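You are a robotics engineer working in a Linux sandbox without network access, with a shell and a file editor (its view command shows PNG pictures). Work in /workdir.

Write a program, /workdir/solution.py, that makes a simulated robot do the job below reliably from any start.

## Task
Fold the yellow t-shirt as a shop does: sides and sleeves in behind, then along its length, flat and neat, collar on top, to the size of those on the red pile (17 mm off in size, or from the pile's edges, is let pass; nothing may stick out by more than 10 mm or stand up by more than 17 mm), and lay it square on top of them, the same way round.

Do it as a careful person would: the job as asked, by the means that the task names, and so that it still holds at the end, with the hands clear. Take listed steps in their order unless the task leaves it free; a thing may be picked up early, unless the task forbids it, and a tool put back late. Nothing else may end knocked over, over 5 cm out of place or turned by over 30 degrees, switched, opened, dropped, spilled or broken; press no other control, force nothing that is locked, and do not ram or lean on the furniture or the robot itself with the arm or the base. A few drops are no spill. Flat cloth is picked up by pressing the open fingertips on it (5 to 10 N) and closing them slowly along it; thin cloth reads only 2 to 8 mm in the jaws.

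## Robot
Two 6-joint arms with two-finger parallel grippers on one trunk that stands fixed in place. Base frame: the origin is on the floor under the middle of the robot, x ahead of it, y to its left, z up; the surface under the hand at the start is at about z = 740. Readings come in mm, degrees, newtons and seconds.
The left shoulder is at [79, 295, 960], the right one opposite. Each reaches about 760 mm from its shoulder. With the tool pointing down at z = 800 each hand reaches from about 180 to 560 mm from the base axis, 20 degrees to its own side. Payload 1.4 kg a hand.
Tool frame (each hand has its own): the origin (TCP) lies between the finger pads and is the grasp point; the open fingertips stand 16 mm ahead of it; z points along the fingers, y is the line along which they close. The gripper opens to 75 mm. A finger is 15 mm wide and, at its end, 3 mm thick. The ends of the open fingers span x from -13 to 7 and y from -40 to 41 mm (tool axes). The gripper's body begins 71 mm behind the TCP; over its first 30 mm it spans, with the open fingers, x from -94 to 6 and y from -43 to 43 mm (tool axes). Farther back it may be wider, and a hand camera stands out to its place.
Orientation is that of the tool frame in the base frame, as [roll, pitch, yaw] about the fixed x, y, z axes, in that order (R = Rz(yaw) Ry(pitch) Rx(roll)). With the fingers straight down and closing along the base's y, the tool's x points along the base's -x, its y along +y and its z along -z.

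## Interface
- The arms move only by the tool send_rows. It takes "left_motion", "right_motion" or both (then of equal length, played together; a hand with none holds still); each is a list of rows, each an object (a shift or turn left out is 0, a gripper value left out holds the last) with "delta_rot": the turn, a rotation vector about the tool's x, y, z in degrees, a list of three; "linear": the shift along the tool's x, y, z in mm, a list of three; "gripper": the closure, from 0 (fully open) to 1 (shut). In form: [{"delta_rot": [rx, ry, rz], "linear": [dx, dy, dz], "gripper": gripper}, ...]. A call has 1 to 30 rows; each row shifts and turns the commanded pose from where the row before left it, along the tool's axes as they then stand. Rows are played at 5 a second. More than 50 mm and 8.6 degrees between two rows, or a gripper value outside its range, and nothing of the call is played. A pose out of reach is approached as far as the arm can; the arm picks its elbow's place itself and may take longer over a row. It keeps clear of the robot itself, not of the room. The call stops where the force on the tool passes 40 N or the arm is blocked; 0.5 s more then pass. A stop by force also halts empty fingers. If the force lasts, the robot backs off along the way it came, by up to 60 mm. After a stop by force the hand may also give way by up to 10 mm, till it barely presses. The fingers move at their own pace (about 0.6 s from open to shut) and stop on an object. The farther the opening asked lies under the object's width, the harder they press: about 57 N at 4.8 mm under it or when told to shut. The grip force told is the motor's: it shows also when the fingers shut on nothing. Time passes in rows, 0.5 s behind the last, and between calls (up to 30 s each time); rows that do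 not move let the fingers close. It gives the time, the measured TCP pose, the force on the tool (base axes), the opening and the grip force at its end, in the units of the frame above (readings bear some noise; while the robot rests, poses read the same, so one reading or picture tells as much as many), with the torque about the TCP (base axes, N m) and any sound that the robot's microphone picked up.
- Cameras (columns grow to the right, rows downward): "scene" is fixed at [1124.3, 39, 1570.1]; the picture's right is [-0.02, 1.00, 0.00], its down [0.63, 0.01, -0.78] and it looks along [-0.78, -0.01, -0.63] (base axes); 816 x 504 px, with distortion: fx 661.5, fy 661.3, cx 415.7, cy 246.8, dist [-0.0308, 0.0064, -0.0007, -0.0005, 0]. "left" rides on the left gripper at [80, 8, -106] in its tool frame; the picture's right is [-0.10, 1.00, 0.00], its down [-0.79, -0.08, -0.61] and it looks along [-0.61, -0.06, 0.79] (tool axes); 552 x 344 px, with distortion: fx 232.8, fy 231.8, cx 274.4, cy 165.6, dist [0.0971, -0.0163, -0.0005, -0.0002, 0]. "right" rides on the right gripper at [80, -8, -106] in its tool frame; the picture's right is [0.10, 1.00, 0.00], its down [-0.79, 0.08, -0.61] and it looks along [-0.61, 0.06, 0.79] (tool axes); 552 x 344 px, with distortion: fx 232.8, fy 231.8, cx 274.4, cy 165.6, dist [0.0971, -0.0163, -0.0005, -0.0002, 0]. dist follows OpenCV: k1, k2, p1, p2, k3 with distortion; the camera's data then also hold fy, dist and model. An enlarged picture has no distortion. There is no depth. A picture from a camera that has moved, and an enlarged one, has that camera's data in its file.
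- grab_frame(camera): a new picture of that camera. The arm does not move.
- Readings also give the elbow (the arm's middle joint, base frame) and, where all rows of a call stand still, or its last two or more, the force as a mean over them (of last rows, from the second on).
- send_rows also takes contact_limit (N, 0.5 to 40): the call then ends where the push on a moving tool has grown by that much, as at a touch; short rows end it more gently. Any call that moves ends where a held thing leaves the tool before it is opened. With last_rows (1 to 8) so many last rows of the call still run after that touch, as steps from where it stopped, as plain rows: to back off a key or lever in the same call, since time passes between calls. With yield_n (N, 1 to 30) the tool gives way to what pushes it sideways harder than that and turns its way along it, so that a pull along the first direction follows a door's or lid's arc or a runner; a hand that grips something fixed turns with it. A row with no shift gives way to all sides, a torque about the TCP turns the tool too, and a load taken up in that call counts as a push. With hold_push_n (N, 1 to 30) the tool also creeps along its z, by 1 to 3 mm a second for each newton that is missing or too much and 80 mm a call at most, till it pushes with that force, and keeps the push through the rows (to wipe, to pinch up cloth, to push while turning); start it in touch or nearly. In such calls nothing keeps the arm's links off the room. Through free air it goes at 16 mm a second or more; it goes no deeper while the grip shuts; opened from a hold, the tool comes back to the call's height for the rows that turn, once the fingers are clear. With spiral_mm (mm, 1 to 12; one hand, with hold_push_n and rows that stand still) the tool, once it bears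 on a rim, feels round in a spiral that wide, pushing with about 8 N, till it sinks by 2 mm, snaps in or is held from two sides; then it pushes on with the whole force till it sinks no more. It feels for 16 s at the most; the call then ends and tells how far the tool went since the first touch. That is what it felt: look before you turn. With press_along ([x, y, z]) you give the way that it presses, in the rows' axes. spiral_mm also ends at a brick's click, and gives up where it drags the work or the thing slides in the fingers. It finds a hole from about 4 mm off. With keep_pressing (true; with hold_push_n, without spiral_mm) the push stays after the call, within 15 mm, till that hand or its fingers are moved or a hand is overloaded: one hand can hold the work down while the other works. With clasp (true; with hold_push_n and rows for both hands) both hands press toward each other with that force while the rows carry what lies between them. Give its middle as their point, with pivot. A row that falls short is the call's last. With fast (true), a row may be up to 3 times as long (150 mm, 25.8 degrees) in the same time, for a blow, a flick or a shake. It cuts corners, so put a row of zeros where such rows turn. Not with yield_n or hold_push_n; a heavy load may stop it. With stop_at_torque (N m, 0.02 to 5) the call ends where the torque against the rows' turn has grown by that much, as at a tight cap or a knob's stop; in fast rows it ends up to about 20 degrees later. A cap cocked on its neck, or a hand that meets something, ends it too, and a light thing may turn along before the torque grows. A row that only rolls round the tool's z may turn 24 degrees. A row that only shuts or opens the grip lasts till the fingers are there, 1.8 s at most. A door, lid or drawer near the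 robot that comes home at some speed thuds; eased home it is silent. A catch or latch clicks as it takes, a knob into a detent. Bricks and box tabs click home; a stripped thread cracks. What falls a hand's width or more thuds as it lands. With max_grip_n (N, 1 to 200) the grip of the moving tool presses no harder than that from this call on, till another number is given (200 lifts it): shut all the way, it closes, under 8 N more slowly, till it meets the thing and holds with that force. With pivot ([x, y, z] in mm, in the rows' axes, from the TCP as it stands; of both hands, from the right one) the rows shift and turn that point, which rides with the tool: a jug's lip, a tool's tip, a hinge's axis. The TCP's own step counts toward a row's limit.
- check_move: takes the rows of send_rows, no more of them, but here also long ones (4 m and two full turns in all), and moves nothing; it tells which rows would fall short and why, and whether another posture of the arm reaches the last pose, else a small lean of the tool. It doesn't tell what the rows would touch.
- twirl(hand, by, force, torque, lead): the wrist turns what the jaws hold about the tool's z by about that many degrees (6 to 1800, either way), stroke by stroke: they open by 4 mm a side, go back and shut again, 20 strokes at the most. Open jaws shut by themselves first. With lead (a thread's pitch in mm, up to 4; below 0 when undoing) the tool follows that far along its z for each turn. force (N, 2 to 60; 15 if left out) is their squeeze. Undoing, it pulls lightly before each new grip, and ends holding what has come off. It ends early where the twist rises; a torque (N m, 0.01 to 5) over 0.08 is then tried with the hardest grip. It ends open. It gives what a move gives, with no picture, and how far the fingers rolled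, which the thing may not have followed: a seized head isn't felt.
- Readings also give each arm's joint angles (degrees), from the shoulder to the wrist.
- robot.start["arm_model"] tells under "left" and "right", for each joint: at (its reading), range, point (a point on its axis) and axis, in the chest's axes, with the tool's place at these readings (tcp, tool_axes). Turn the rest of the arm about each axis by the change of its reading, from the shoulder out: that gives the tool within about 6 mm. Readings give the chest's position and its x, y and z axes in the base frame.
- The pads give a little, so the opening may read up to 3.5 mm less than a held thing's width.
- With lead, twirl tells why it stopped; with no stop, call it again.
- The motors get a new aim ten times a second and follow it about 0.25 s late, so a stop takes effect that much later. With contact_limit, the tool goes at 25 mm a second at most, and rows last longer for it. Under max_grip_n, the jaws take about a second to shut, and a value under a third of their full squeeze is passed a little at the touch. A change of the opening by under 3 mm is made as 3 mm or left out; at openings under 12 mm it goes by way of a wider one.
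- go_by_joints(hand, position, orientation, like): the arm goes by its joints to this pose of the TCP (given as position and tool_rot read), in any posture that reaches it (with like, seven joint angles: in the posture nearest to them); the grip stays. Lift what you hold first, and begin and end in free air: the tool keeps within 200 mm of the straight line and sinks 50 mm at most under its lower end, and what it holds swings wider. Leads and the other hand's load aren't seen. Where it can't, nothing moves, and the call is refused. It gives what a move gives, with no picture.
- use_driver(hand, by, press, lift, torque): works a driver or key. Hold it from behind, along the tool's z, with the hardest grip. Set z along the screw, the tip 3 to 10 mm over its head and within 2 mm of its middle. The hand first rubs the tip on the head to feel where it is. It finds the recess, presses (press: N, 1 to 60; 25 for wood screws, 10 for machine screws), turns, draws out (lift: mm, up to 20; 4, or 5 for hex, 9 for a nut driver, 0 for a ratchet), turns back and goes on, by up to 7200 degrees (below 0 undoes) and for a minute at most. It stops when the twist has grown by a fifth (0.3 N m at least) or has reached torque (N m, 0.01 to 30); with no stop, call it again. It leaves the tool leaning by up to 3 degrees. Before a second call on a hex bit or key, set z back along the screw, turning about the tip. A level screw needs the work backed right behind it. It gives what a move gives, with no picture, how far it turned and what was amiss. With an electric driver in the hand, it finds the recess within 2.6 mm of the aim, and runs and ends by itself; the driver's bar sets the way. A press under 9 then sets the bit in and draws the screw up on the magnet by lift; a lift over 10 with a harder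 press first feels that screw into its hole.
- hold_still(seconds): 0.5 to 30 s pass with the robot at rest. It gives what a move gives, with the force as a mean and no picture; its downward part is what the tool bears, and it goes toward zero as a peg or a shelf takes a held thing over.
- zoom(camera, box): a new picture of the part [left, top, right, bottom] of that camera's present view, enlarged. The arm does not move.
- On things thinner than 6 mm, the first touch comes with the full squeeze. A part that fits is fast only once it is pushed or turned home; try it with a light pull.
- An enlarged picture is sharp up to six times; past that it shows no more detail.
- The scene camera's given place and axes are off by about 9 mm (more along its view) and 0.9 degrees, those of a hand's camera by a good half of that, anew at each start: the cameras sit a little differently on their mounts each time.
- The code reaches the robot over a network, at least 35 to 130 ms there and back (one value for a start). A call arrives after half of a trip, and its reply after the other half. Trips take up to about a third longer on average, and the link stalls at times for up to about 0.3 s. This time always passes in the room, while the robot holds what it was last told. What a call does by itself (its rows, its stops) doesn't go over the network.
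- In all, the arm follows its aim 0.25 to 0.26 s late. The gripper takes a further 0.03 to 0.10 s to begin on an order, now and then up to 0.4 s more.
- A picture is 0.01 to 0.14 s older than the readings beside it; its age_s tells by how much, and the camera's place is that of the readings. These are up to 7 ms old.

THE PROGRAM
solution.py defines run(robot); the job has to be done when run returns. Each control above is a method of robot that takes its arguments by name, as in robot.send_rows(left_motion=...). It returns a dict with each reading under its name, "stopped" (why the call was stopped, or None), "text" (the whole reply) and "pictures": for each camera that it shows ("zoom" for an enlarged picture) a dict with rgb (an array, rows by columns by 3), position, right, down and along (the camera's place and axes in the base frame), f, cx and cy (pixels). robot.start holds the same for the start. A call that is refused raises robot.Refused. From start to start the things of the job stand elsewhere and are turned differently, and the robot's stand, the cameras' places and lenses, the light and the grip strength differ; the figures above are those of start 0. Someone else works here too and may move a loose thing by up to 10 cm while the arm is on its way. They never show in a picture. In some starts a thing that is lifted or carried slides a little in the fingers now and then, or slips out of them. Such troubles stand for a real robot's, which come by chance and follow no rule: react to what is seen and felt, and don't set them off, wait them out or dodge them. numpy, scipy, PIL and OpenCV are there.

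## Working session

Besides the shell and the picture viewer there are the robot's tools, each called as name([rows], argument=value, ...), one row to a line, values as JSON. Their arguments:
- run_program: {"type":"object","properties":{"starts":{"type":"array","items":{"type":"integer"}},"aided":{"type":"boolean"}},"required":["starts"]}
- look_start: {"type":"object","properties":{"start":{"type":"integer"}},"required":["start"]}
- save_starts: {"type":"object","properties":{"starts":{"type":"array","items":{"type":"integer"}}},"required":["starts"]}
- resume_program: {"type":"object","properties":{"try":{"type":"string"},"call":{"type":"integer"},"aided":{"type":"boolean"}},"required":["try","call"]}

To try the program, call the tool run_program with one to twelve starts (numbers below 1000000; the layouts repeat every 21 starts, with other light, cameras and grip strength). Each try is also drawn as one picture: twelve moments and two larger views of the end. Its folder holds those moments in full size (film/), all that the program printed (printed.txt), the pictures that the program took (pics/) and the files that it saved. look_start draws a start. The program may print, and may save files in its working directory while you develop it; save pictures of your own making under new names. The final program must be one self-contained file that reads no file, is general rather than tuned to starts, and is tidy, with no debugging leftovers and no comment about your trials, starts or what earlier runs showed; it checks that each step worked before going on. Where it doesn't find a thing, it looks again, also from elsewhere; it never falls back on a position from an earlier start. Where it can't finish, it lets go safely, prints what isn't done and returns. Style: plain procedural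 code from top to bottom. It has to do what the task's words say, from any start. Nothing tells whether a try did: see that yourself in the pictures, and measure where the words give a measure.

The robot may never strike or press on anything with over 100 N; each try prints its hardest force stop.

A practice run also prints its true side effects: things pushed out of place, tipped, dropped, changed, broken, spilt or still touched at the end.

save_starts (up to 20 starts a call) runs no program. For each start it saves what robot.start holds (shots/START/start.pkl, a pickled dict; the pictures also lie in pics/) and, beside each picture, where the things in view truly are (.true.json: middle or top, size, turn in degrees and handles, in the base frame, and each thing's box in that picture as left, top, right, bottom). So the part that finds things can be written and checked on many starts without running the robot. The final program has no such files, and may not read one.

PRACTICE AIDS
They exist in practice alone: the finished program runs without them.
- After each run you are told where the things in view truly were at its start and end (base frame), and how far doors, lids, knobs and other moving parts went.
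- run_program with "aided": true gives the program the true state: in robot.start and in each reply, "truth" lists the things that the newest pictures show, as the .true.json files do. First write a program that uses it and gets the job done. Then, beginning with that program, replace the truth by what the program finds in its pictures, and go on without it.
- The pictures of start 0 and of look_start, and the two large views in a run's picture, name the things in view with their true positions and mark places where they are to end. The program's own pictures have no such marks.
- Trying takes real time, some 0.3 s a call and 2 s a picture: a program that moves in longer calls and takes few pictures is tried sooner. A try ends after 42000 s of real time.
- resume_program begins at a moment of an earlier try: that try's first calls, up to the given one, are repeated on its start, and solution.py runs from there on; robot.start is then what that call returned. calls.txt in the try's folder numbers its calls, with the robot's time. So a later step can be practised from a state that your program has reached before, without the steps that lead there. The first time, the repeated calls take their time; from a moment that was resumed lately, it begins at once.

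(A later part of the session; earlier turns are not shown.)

View /workdir/view/a.png

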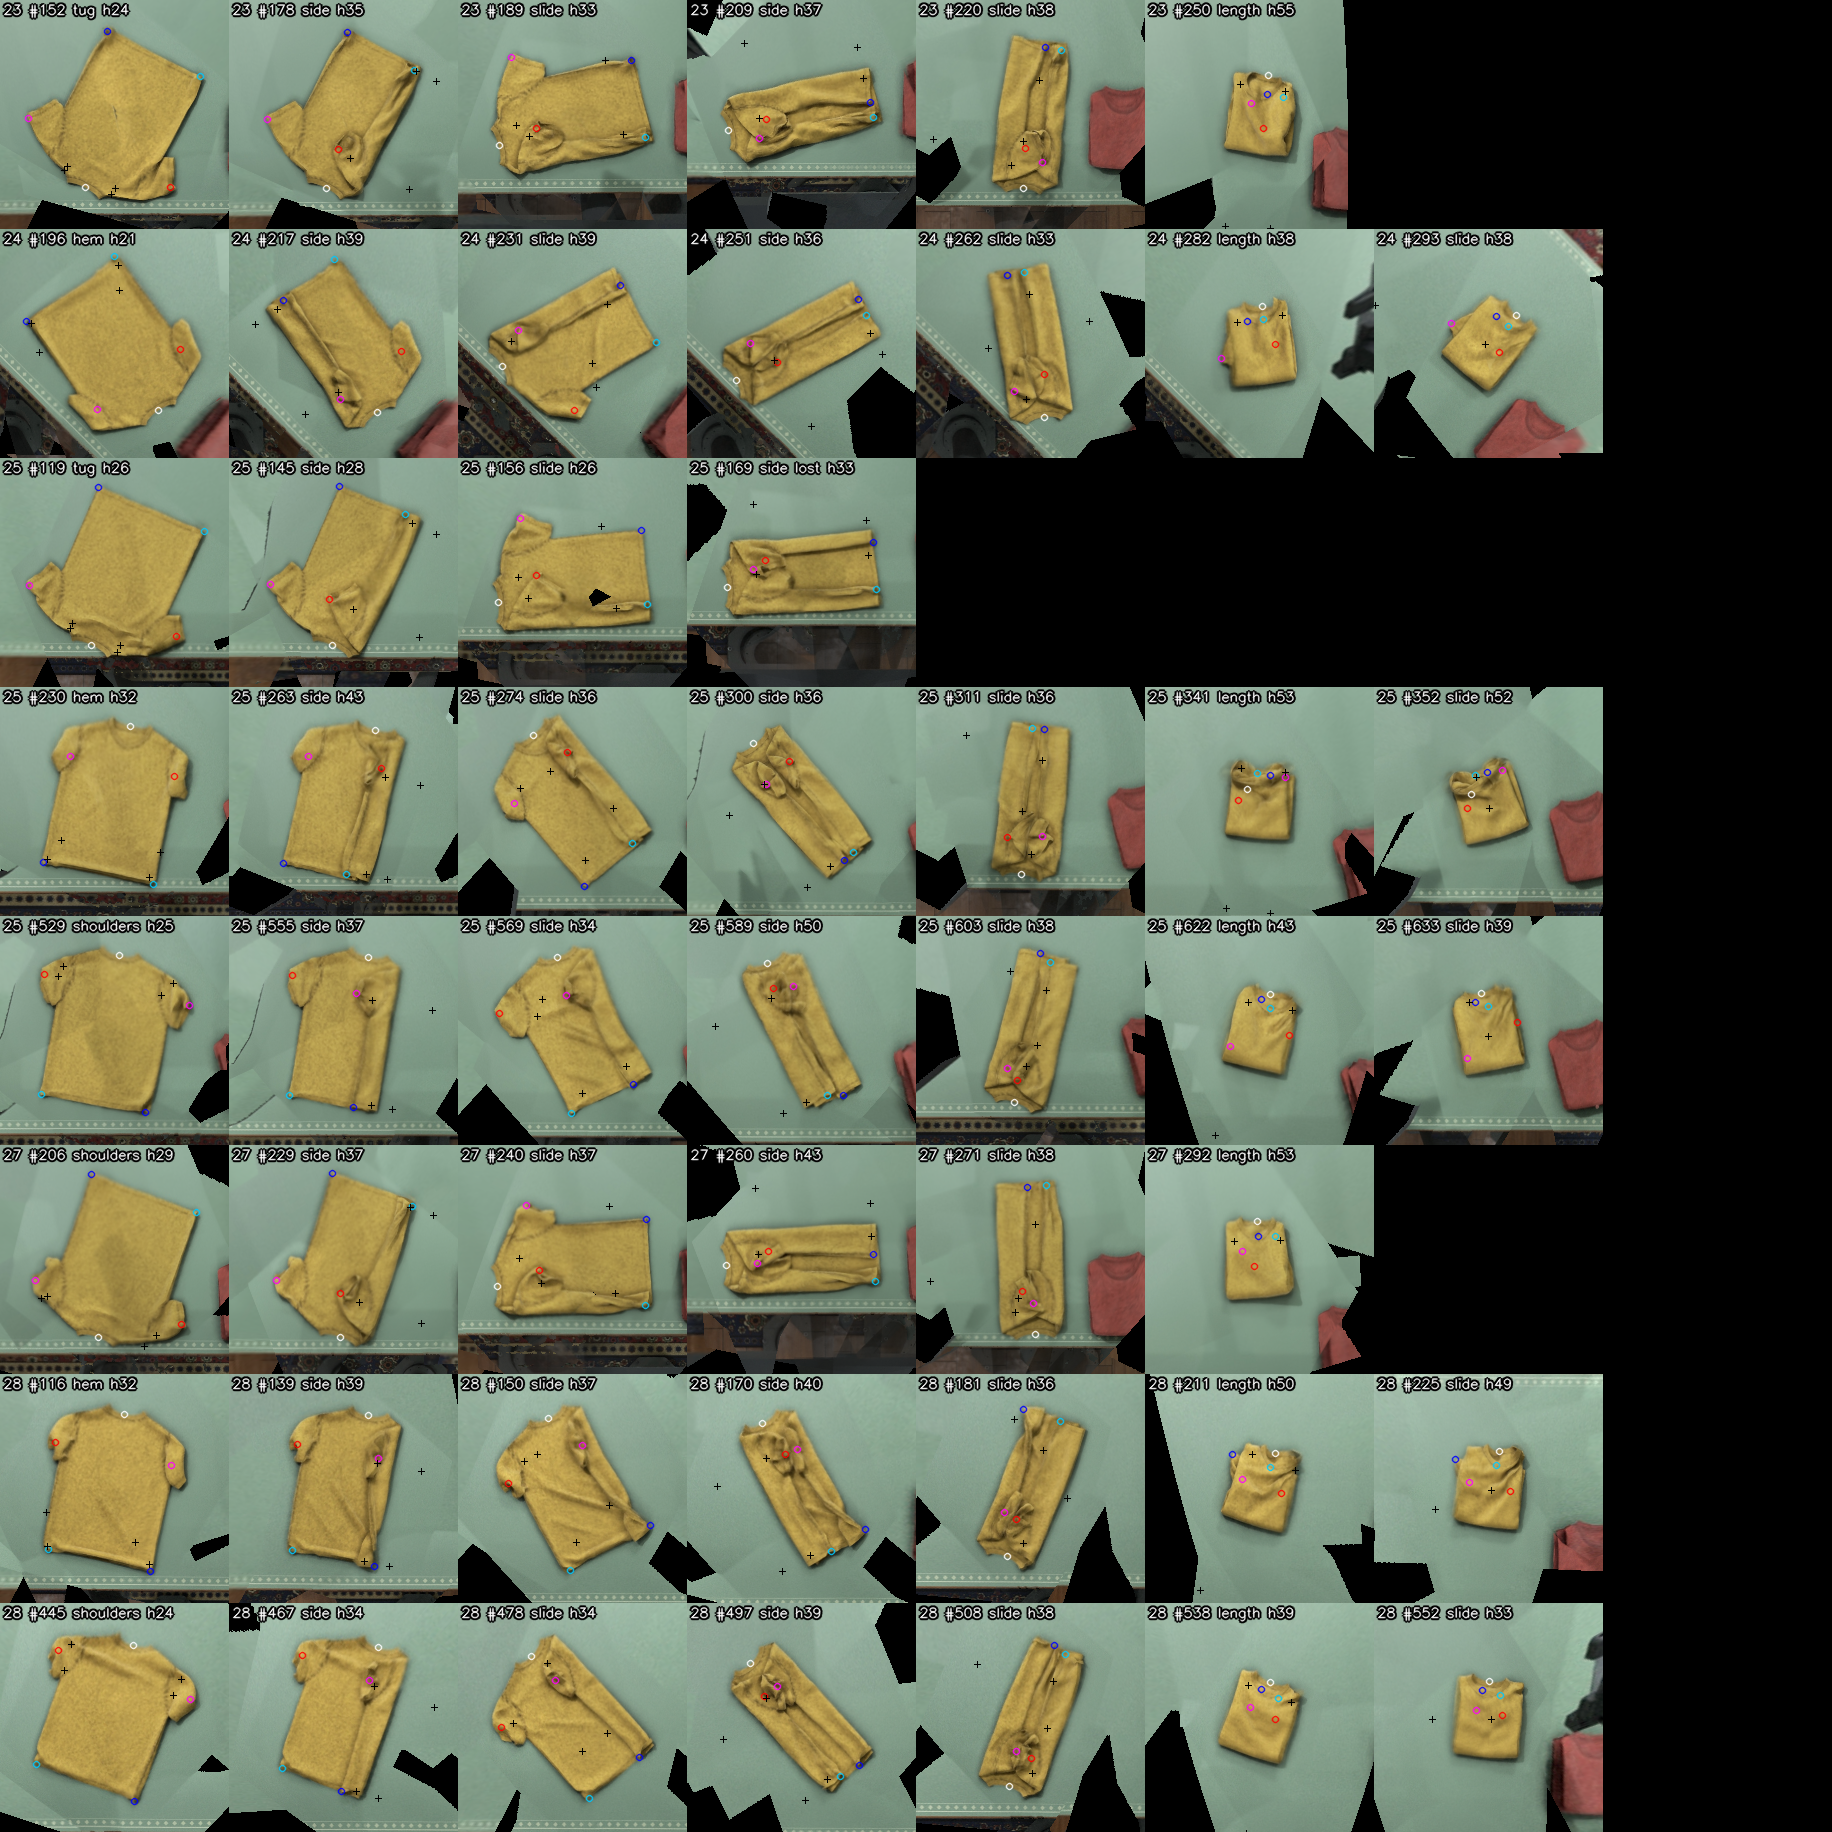

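```bash
cd /workdir/dev; timeout 550 ./py show3.py 030 31 42 43 47 54 55 cols=8 res=3.0
```

```text
(no output)
```

View /workdir/view/a.png

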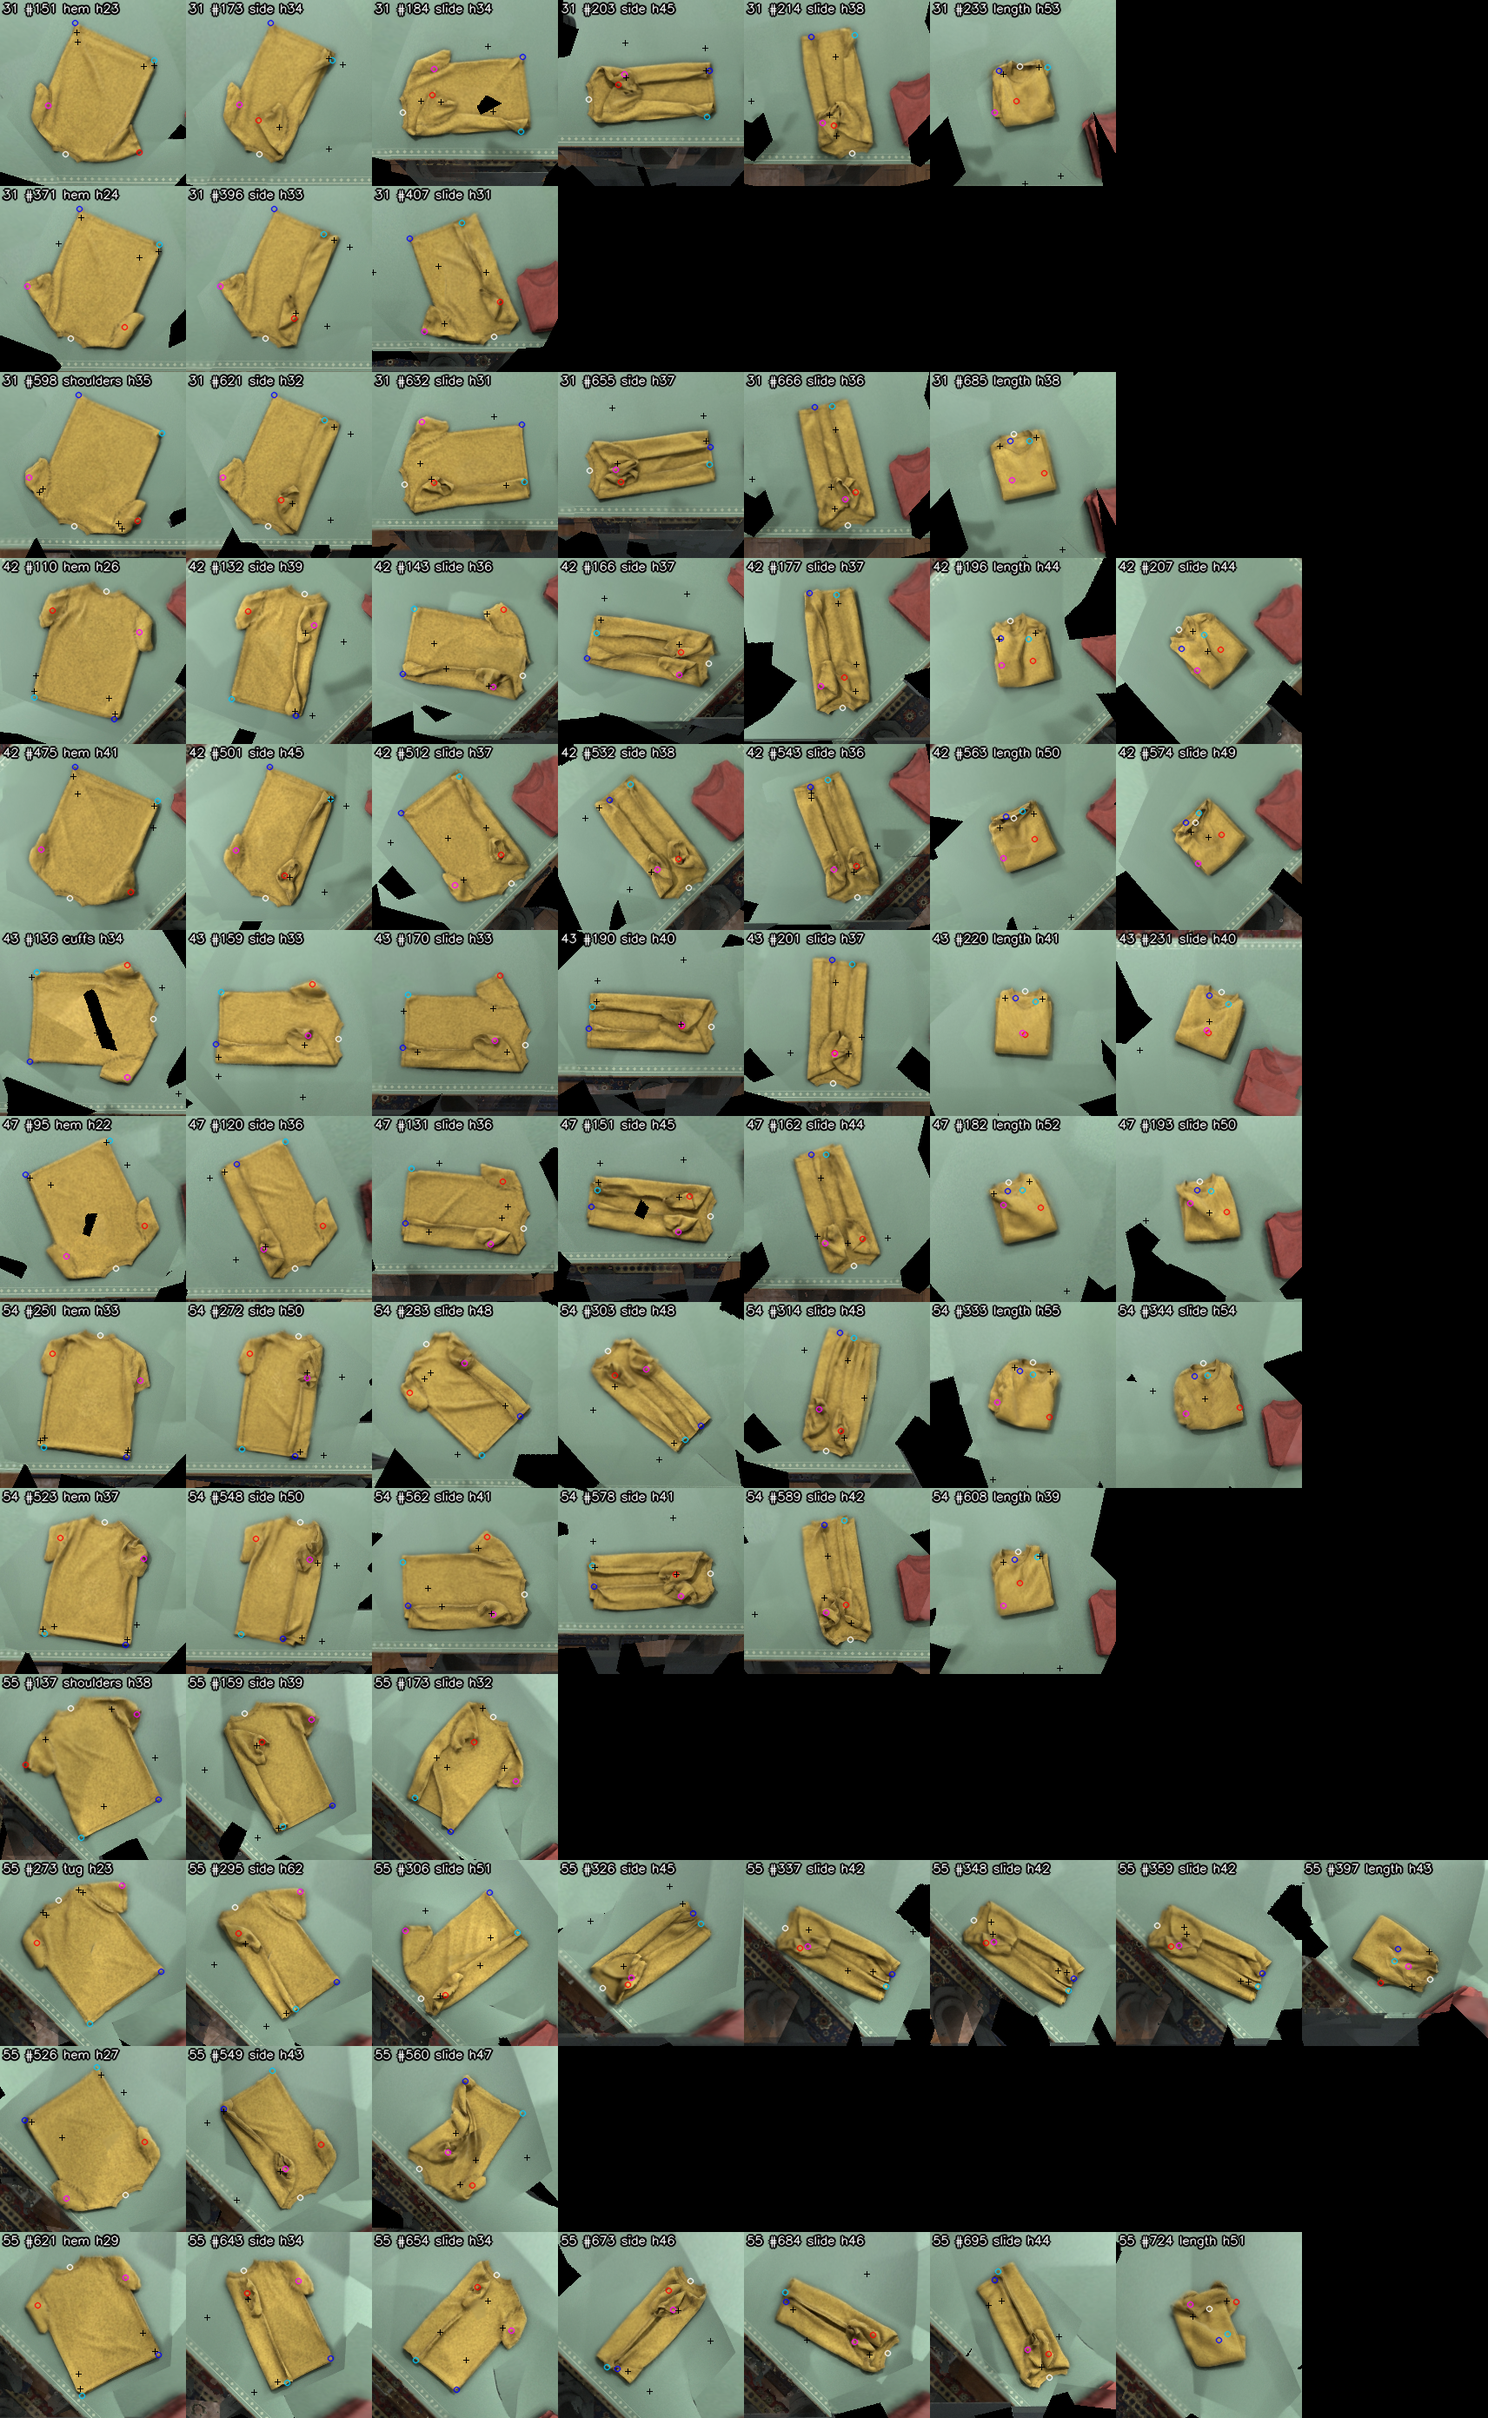

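```bash
cd /workdir/dev; cat parts/p5_fold.py
```

```text
# ---------------------------------------------------------------- folding

SIDE_GRIPS = np.array([[-140.0, 190], [-420, 145]])       # about where a sleeve and the hem are pinched
SIDE_SLACK = np.array([48.0, 32])                        # so much of the flap goes into its bend, there
COLLAR_GRIPS = mirrored([SHIRT_LENGTH / 2 - 17, 64])     # from the middle of the strip


def arc(start, end, level, last_height):
    """A flat arc that turns a flap over without pulling at the cloth that lies."""
    share = np.linspace(0, 1, 9)
    heights = last_height * share + (10 + 0.3 * length(end - start)) * np.sin(np.pi * share)
    return at_height(start + (end - start) * (1 - np.cos(np.pi * share[:, None])) / 2, level + heights)


def plan_pull(bot, pose, grips, ends, last_height, combs):
    """The move that pinches at two grips and turns the cloth over to these ends, all in the frame of a pose.

    Each of `combs` tells how far the opened fingers go on and up, to lay the flap's edge flat.
    """
    starts, ends = to_table(pose, grips), to_table(pose, ends)
    way = unit((ends - starts).mean(0))
    tracks = [arc(start, end, bot.table_z, last_height) for start, end in zip(starts, ends)]
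    move = easiest(plan_move(bot, dict(zip(hands, tracks)), dict.fromkeys(hands, bearing(way)), np.zeros(len(tracks[0])), (30, 25),
                             {hand: np.r_[on * way, up] for hand, (on, up) in zip(hands, combs)}) for hands in (HANDS, HANDS[::-1]))
    move.follows = np.eye(2) - 2 * np.outer(way, way)
    return move


def pull_cost(bot, poses, grips, ends):
    """Roughly how hard that move is at each of many poses."""
    way = unit(np.mean(ends - grips, 0))
    costs = []
    for hands in (HANDS, HANDS[::-1]):
        places = dict(zip(hands, np.moveaxis(placed(poses, ends + 20 * way), 1, 0)))
        costs.append(pinching_cost(bot, hands, poses, grips, bearing(way))
                     + ease(pair_room(bot, places), *(laying_room(bot, hand, places[hand]) for hand in hands)))
    return np.min(costs, 0)


def side_cost(bot, poses, side):
    ends = SIDE_GRIPS * [1, -1] + np.outer(bot.pile.size[1] + SIDE_SLACK - 15, [0, 1])
    return pull_cost(bot, poses, SIDE_GRIPS * [1, side], ends * [1, side])


def collar_grips(strip, pose, inset):
    """Places just inside the strip's end beside the two corners of its collar, in its frame; so little of the end is left free to curl."""
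    rim = from_table(pose, strip.outline)
    corners = np.array([rim[np.argmax(rim[:, 0] + 0.15 * side * rim[:, 1] - 1000 * (side * rim[:, 1] < 10))] for side in (1, -1)])
    corners[:, 1] = corners[:, 1].mean() + np.maximum(np.ptp(corners[:, 1]) / 2, 69) * np.array([1, -1])
    return grips_near(strip, pose, corners - [inset, 0], inset)


def collar_ends(bot, grips, strip_length):
    """Where grips at the shoulders of the strip, given from its middle, go when it is folded along its length."""
    return grips * [-1, 1] + [strip_length - 2 * (bot.pile.size[0] - 3), 0]


def pack_after(bot, strips):
    """The poses of the pack that strips with their middles at these poses give."""
    return moved(strips, SHIRT_LENGTH / 2 - 1.5 * bot.pile.size[0] - 5, 0, 180)


def pack_price(bot, packs):
    """What it adds to the work that the pack lies at these poses; it can be slid, and turned a little, at a price."""
    aside = from_table(bot.pile.pose, packs[:, :2])[:, 1]
    sliding = 1.5 + (wrap(packs[:, 2] - bot.pile.pose[2]) / 25) ** 2 + np.maximum(210 - np.abs(aside), 0) / 30
    return ease(lying_room(bot, placed(packs, corners_of(bot.pile.size)))) + np.minimum(0.4 * tow_cost(bot, packs), sliding)


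def length_cost(bot, strips):
    """Roughly how hard it is to fold strips at these poses along their length and to bring the pack to the pile."""
    return pull_cost(bot, strips, COLLAR_GRIPS, collar_ends(bot, COLLAR_GRIPS, SHIRT_LENGTH)) + pack_price(bot, pack_after(bot, strips))


def strip_price(bot, poses):
    """What it adds to the work that the shirt lies at these poses when its sides are in; it can be slid, at a price."""
    return np.minimum(0.3 * length_cost(bot, moved(poses, -SHIRT_LENGTH / 2)), 2 + np.abs(wrap(poses[:, 2] - bot.pile.pose[2] - 180)) / 120)


def folding_cost(bot, poses):
    """How hard it is to fold a shirt that lies flat at these poses."""
    sides = [side_cost(bot, poses, side) for side in (1, -1)]
    return np.minimum(*sides) + 0.6 * np.minimum(np.maximum(*sides), 4) + strip_price(bot, poses)


def through_neck(shirt, pose):
    """The pose of a flat shirt, turned about the middle of the hem so that its axis runs through the middle of the neck."""
    neck = from_table(pose, find_neck(shirt)[1][:2])
    swing = np.degrees(neck[1] / SHIRT_LENGTH) if length(neck) < 28 else 0
    return moved(moved(pose, -SHIRT_LENGTH, 0, swing), SHIRT_LENGTH)


def folded_edge(bot, shirt, pose, side):
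    """The straight edge on one side of a shirt, as the pose of its point beside the collar."""
    x, y = from_table(pose, shirt.outline).T
    on_edge = (side * y > 20) & (x > 25 - SHIRT_LENGTH) & (x < -45)
    if on_edge.sum() > 40:
        slope, offset = np.polyfit(x[on_edge], y[on_edge], 1)
        dev_say("edge", side, "at collar %.0f hem %.0f" % (side * offset, side * (offset - 430 * slope)), "rough %.1f" % np.abs(y[on_edge] - slope * x[on_edge] - offset).max())  #DEV
        if np.std(y[on_edge] - slope * x[on_edge]) < 8 and abs(slope) < 0.1 and abs(side * (offset - 100 * slope) - bot.pile.size[1] / 2) < 25:
            return moved(pose, 0, offset, np.degrees(np.arctan(slope)))
    raise Spoilt("a side is not folded in straight")


def edge_beyond(bot, views, line, side):
    """By some views, how far an edge of the cloth that faces to one side lies beyond a line: at the hem and at the collar."""
    grid = np.moveaxis(np.mgrid[15 - SHIRT_LENGTH:-40:8, -45:75], 0, -1)
    places = at_height(to_table(line, grid * [1, side]), bot.table_z + 7).astype(np.float32)
    points = []
    for view in views:
        bare, yellow, _ = np.moveaxis(seen_at(bot, view, view.masks, places) > 127, -1, 0)
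        points.append(grid[:, :-14][yellow[:, :-14] & ~yellow[:, 1:-13] & bare[:, 6:-8] & bare[:, 14:]])
    x, y = np.vstack(points).T
    dev_edge(bot, side, x, y)  #DEV
    if len(x) < 8:
        return None
    return least_squares(lambda ends: np.r_[(np.interp(x, [-SHIRT_LENGTH, 0], ends) - y) / 5, np.diff(ends) / 15],
                         [np.median(y)] * 2, loss="cauchy").x


def onto_line(bot, marks, line, side, other_edge):
    """The shifts of the hands, still holding a side's flap, that roll its fold onto a line."""
    views = [snap(bot, hand) for hand in marks]
    beyond = edge_beyond(bot, views, line, side)
    if beyond is None:
        return {hand: mark - tip_now(bot, hand) - np.r_[12 * side * heading(line[2] + 90), 0] for hand, mark in marks.items()}
    opposite = None if other_edge is None else edge_beyond(bot, views, other_edge, -side)
    dev_say("   beyond", beyond, "opposite", opposite)  #DEV
    beyond = beyond + (0 if opposite is None else np.clip(opposite.mean(), -20, 20))
    pulls = {hand: 2 * np.interp(from_table(line, mark[:2])[0], [-SHIRT_LENGTH, 0], beyond) for hand, mark in marks.items()}
    return {hand: np.r_[-side * np.clip(pull, -20, 40) * heading(line[2] + 90), 0] for hand, pull in pulls.items()}


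def find_unfolded(bot, pose, folded_side):
    """Look at a shirt that should lie flat near a pose, but for one folded side (0 for none)."""
    shirt = find_shirt(bot, to_table(pose, SHIRT_CORNERS), 5)
    pose = flat_pose(bot, shirt, pose, RIM_Y * folded_side < 55, 13)
    if pose is None:
        raise Spoilt("the shirt no longer lies flat")
    return shirt, pose


def find_strip(bot, pose):
    """Look at the shirt, which should lie near a pose with both sides in; gives it with the pose of its middle and its size."""
    wanted = np.array([SHIRT_LENGTH, bot.pile.size[1]])
    strip = find_shirt(bot, to_table(pose, corners_of(wanted + 40)), 7)
    pose, size = measure_folded(strip, pose[2])
    dev_folded(bot, strip, pose, size)  #DEV
    if (np.abs(size - wanted) > [45, 22]).any():
        raise Spoilt("the sides are not folded in to the pile's width")
    return strip, pose, size


def try_move(bot, shirt, pose, cost_at, plan_at):
    """Do the move that `plan_at` plans, or else slide the shirt to where it is easier.

    Tells whether the move was done (None after a slide), and gives the pose at which the shirt is to be looked for.
    """
    move = plan_at(pose)
    dev_say("try at", pose, "strain %.1f" % move.strain, "rough %.1f" % cost_at(pose[None])[0])  #DEV
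    if move.strain > EASY or cost_at(pose[None])[0] > EASY + 5:
        goal = make_way(bot, shirt, pose, cost_at, plan_at, move.strain)
        if goal is not None:
            return None, goal
        if move.strain > 5 * EASY:
            raise Spoilt("the shirt is not folded: the arms can't reach round it")
    return carry_out(bot, move), pose


def fold_side(bot, shirt, pose, side, folded_side):
    """Fold one side in with its sleeve; gives the pose at which the shirt then lies."""
    misses, width = 0, bot.pile.size[1]
    for _ in range(8):
        other_edge = folded_edge(bot, shirt, pose, folded_side) if folded_side else None
        line = moved(other_edge, 0, side * width, side * 0.7) if folded_side else moved(through_neck(shirt, pose), 0, side * width / 2)
        grips = grips_near(shirt, pose, np.array([sleeve_tip(shirt, pose, side), HEM_CORNER * [1, side]]), 13 + 3 * misses)
        ends = from_table(pose, to_table(line, from_table(line, to_table(pose, grips)) * [1, -1] + np.outer(SIDE_SLACK, [0, side])))

        def cost_at(poses):
            return pull_cost(bot, poses, grips, ends) + (strip_price(bot, poses) if folded_side else 0.4 * np.minimum(side_cost(bot, poses, -side), 4))

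        def plan_at(pose):
            move = plan_pull(bot, pose, grips, ends, 22, [(25, 8), (25, -3)])
            move.kind, move.opening = "side", 26 + 5 * misses
            move.trim = lambda bot, marks: onto_line(bot, marks, line, side, other_edge)
            dev_line(line, side)  #DEV
            return move

        done, pose = try_move(bot, shirt, pose, cost_at, plan_at)
        if done:
            return pose
        misses += done is not None
        shirt, pose = find_unfolded(bot, pose, folded_side)
    raise Spoilt("a side is not folded in")


def fold_length(bot, pose):
    """Fold the collar end of the long strip, whose middle is near this pose, over its hem; gives the pose of the pack."""
    misses = 0
    for _ in range(8):
        strip, pose, size = find_strip(bot, pose)
        grips = collar_grips(strip, pose, 10 + 4 * misses)

        def plan_at(pose):
            move = plan_pull(bot, pose, grips, collar_ends(bot, grips, size[0]), 28, [(28, -6)] * 2)
            move.kind, move.opening, move.trim = "length", 32 + 4 * misses, onto_marks
            move.strain += 0.7 * pack_price(bot, pack_after(bot, pose[None]))[0]
            return move

        done, pose = try_move(bot, strip, pose, lambda poses: length_cost(bot, poses), plan_at)
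        if done:
            return pack_after(bot, pose)
        misses += done is not None
    raise Spoilt("the shirt is not folded along its length")


def fold(bot, shirt, pose):
    """Fold a shirt that lies flat and face down; gives the pose of the pack, which has the collar on top."""
    first = min((1, -1), key=lambda side: side_cost(bot, pose[None], side)[0])
    pose = fold_side(bot, shirt, pose, first, 0)
    shirt, pose = find_unfolded(bot, pose, first)
    pose = fold_side(bot, shirt, pose, -first, first)
    return fold_length(bot, moved(pose, -SHIRT_LENGTH / 2))
```

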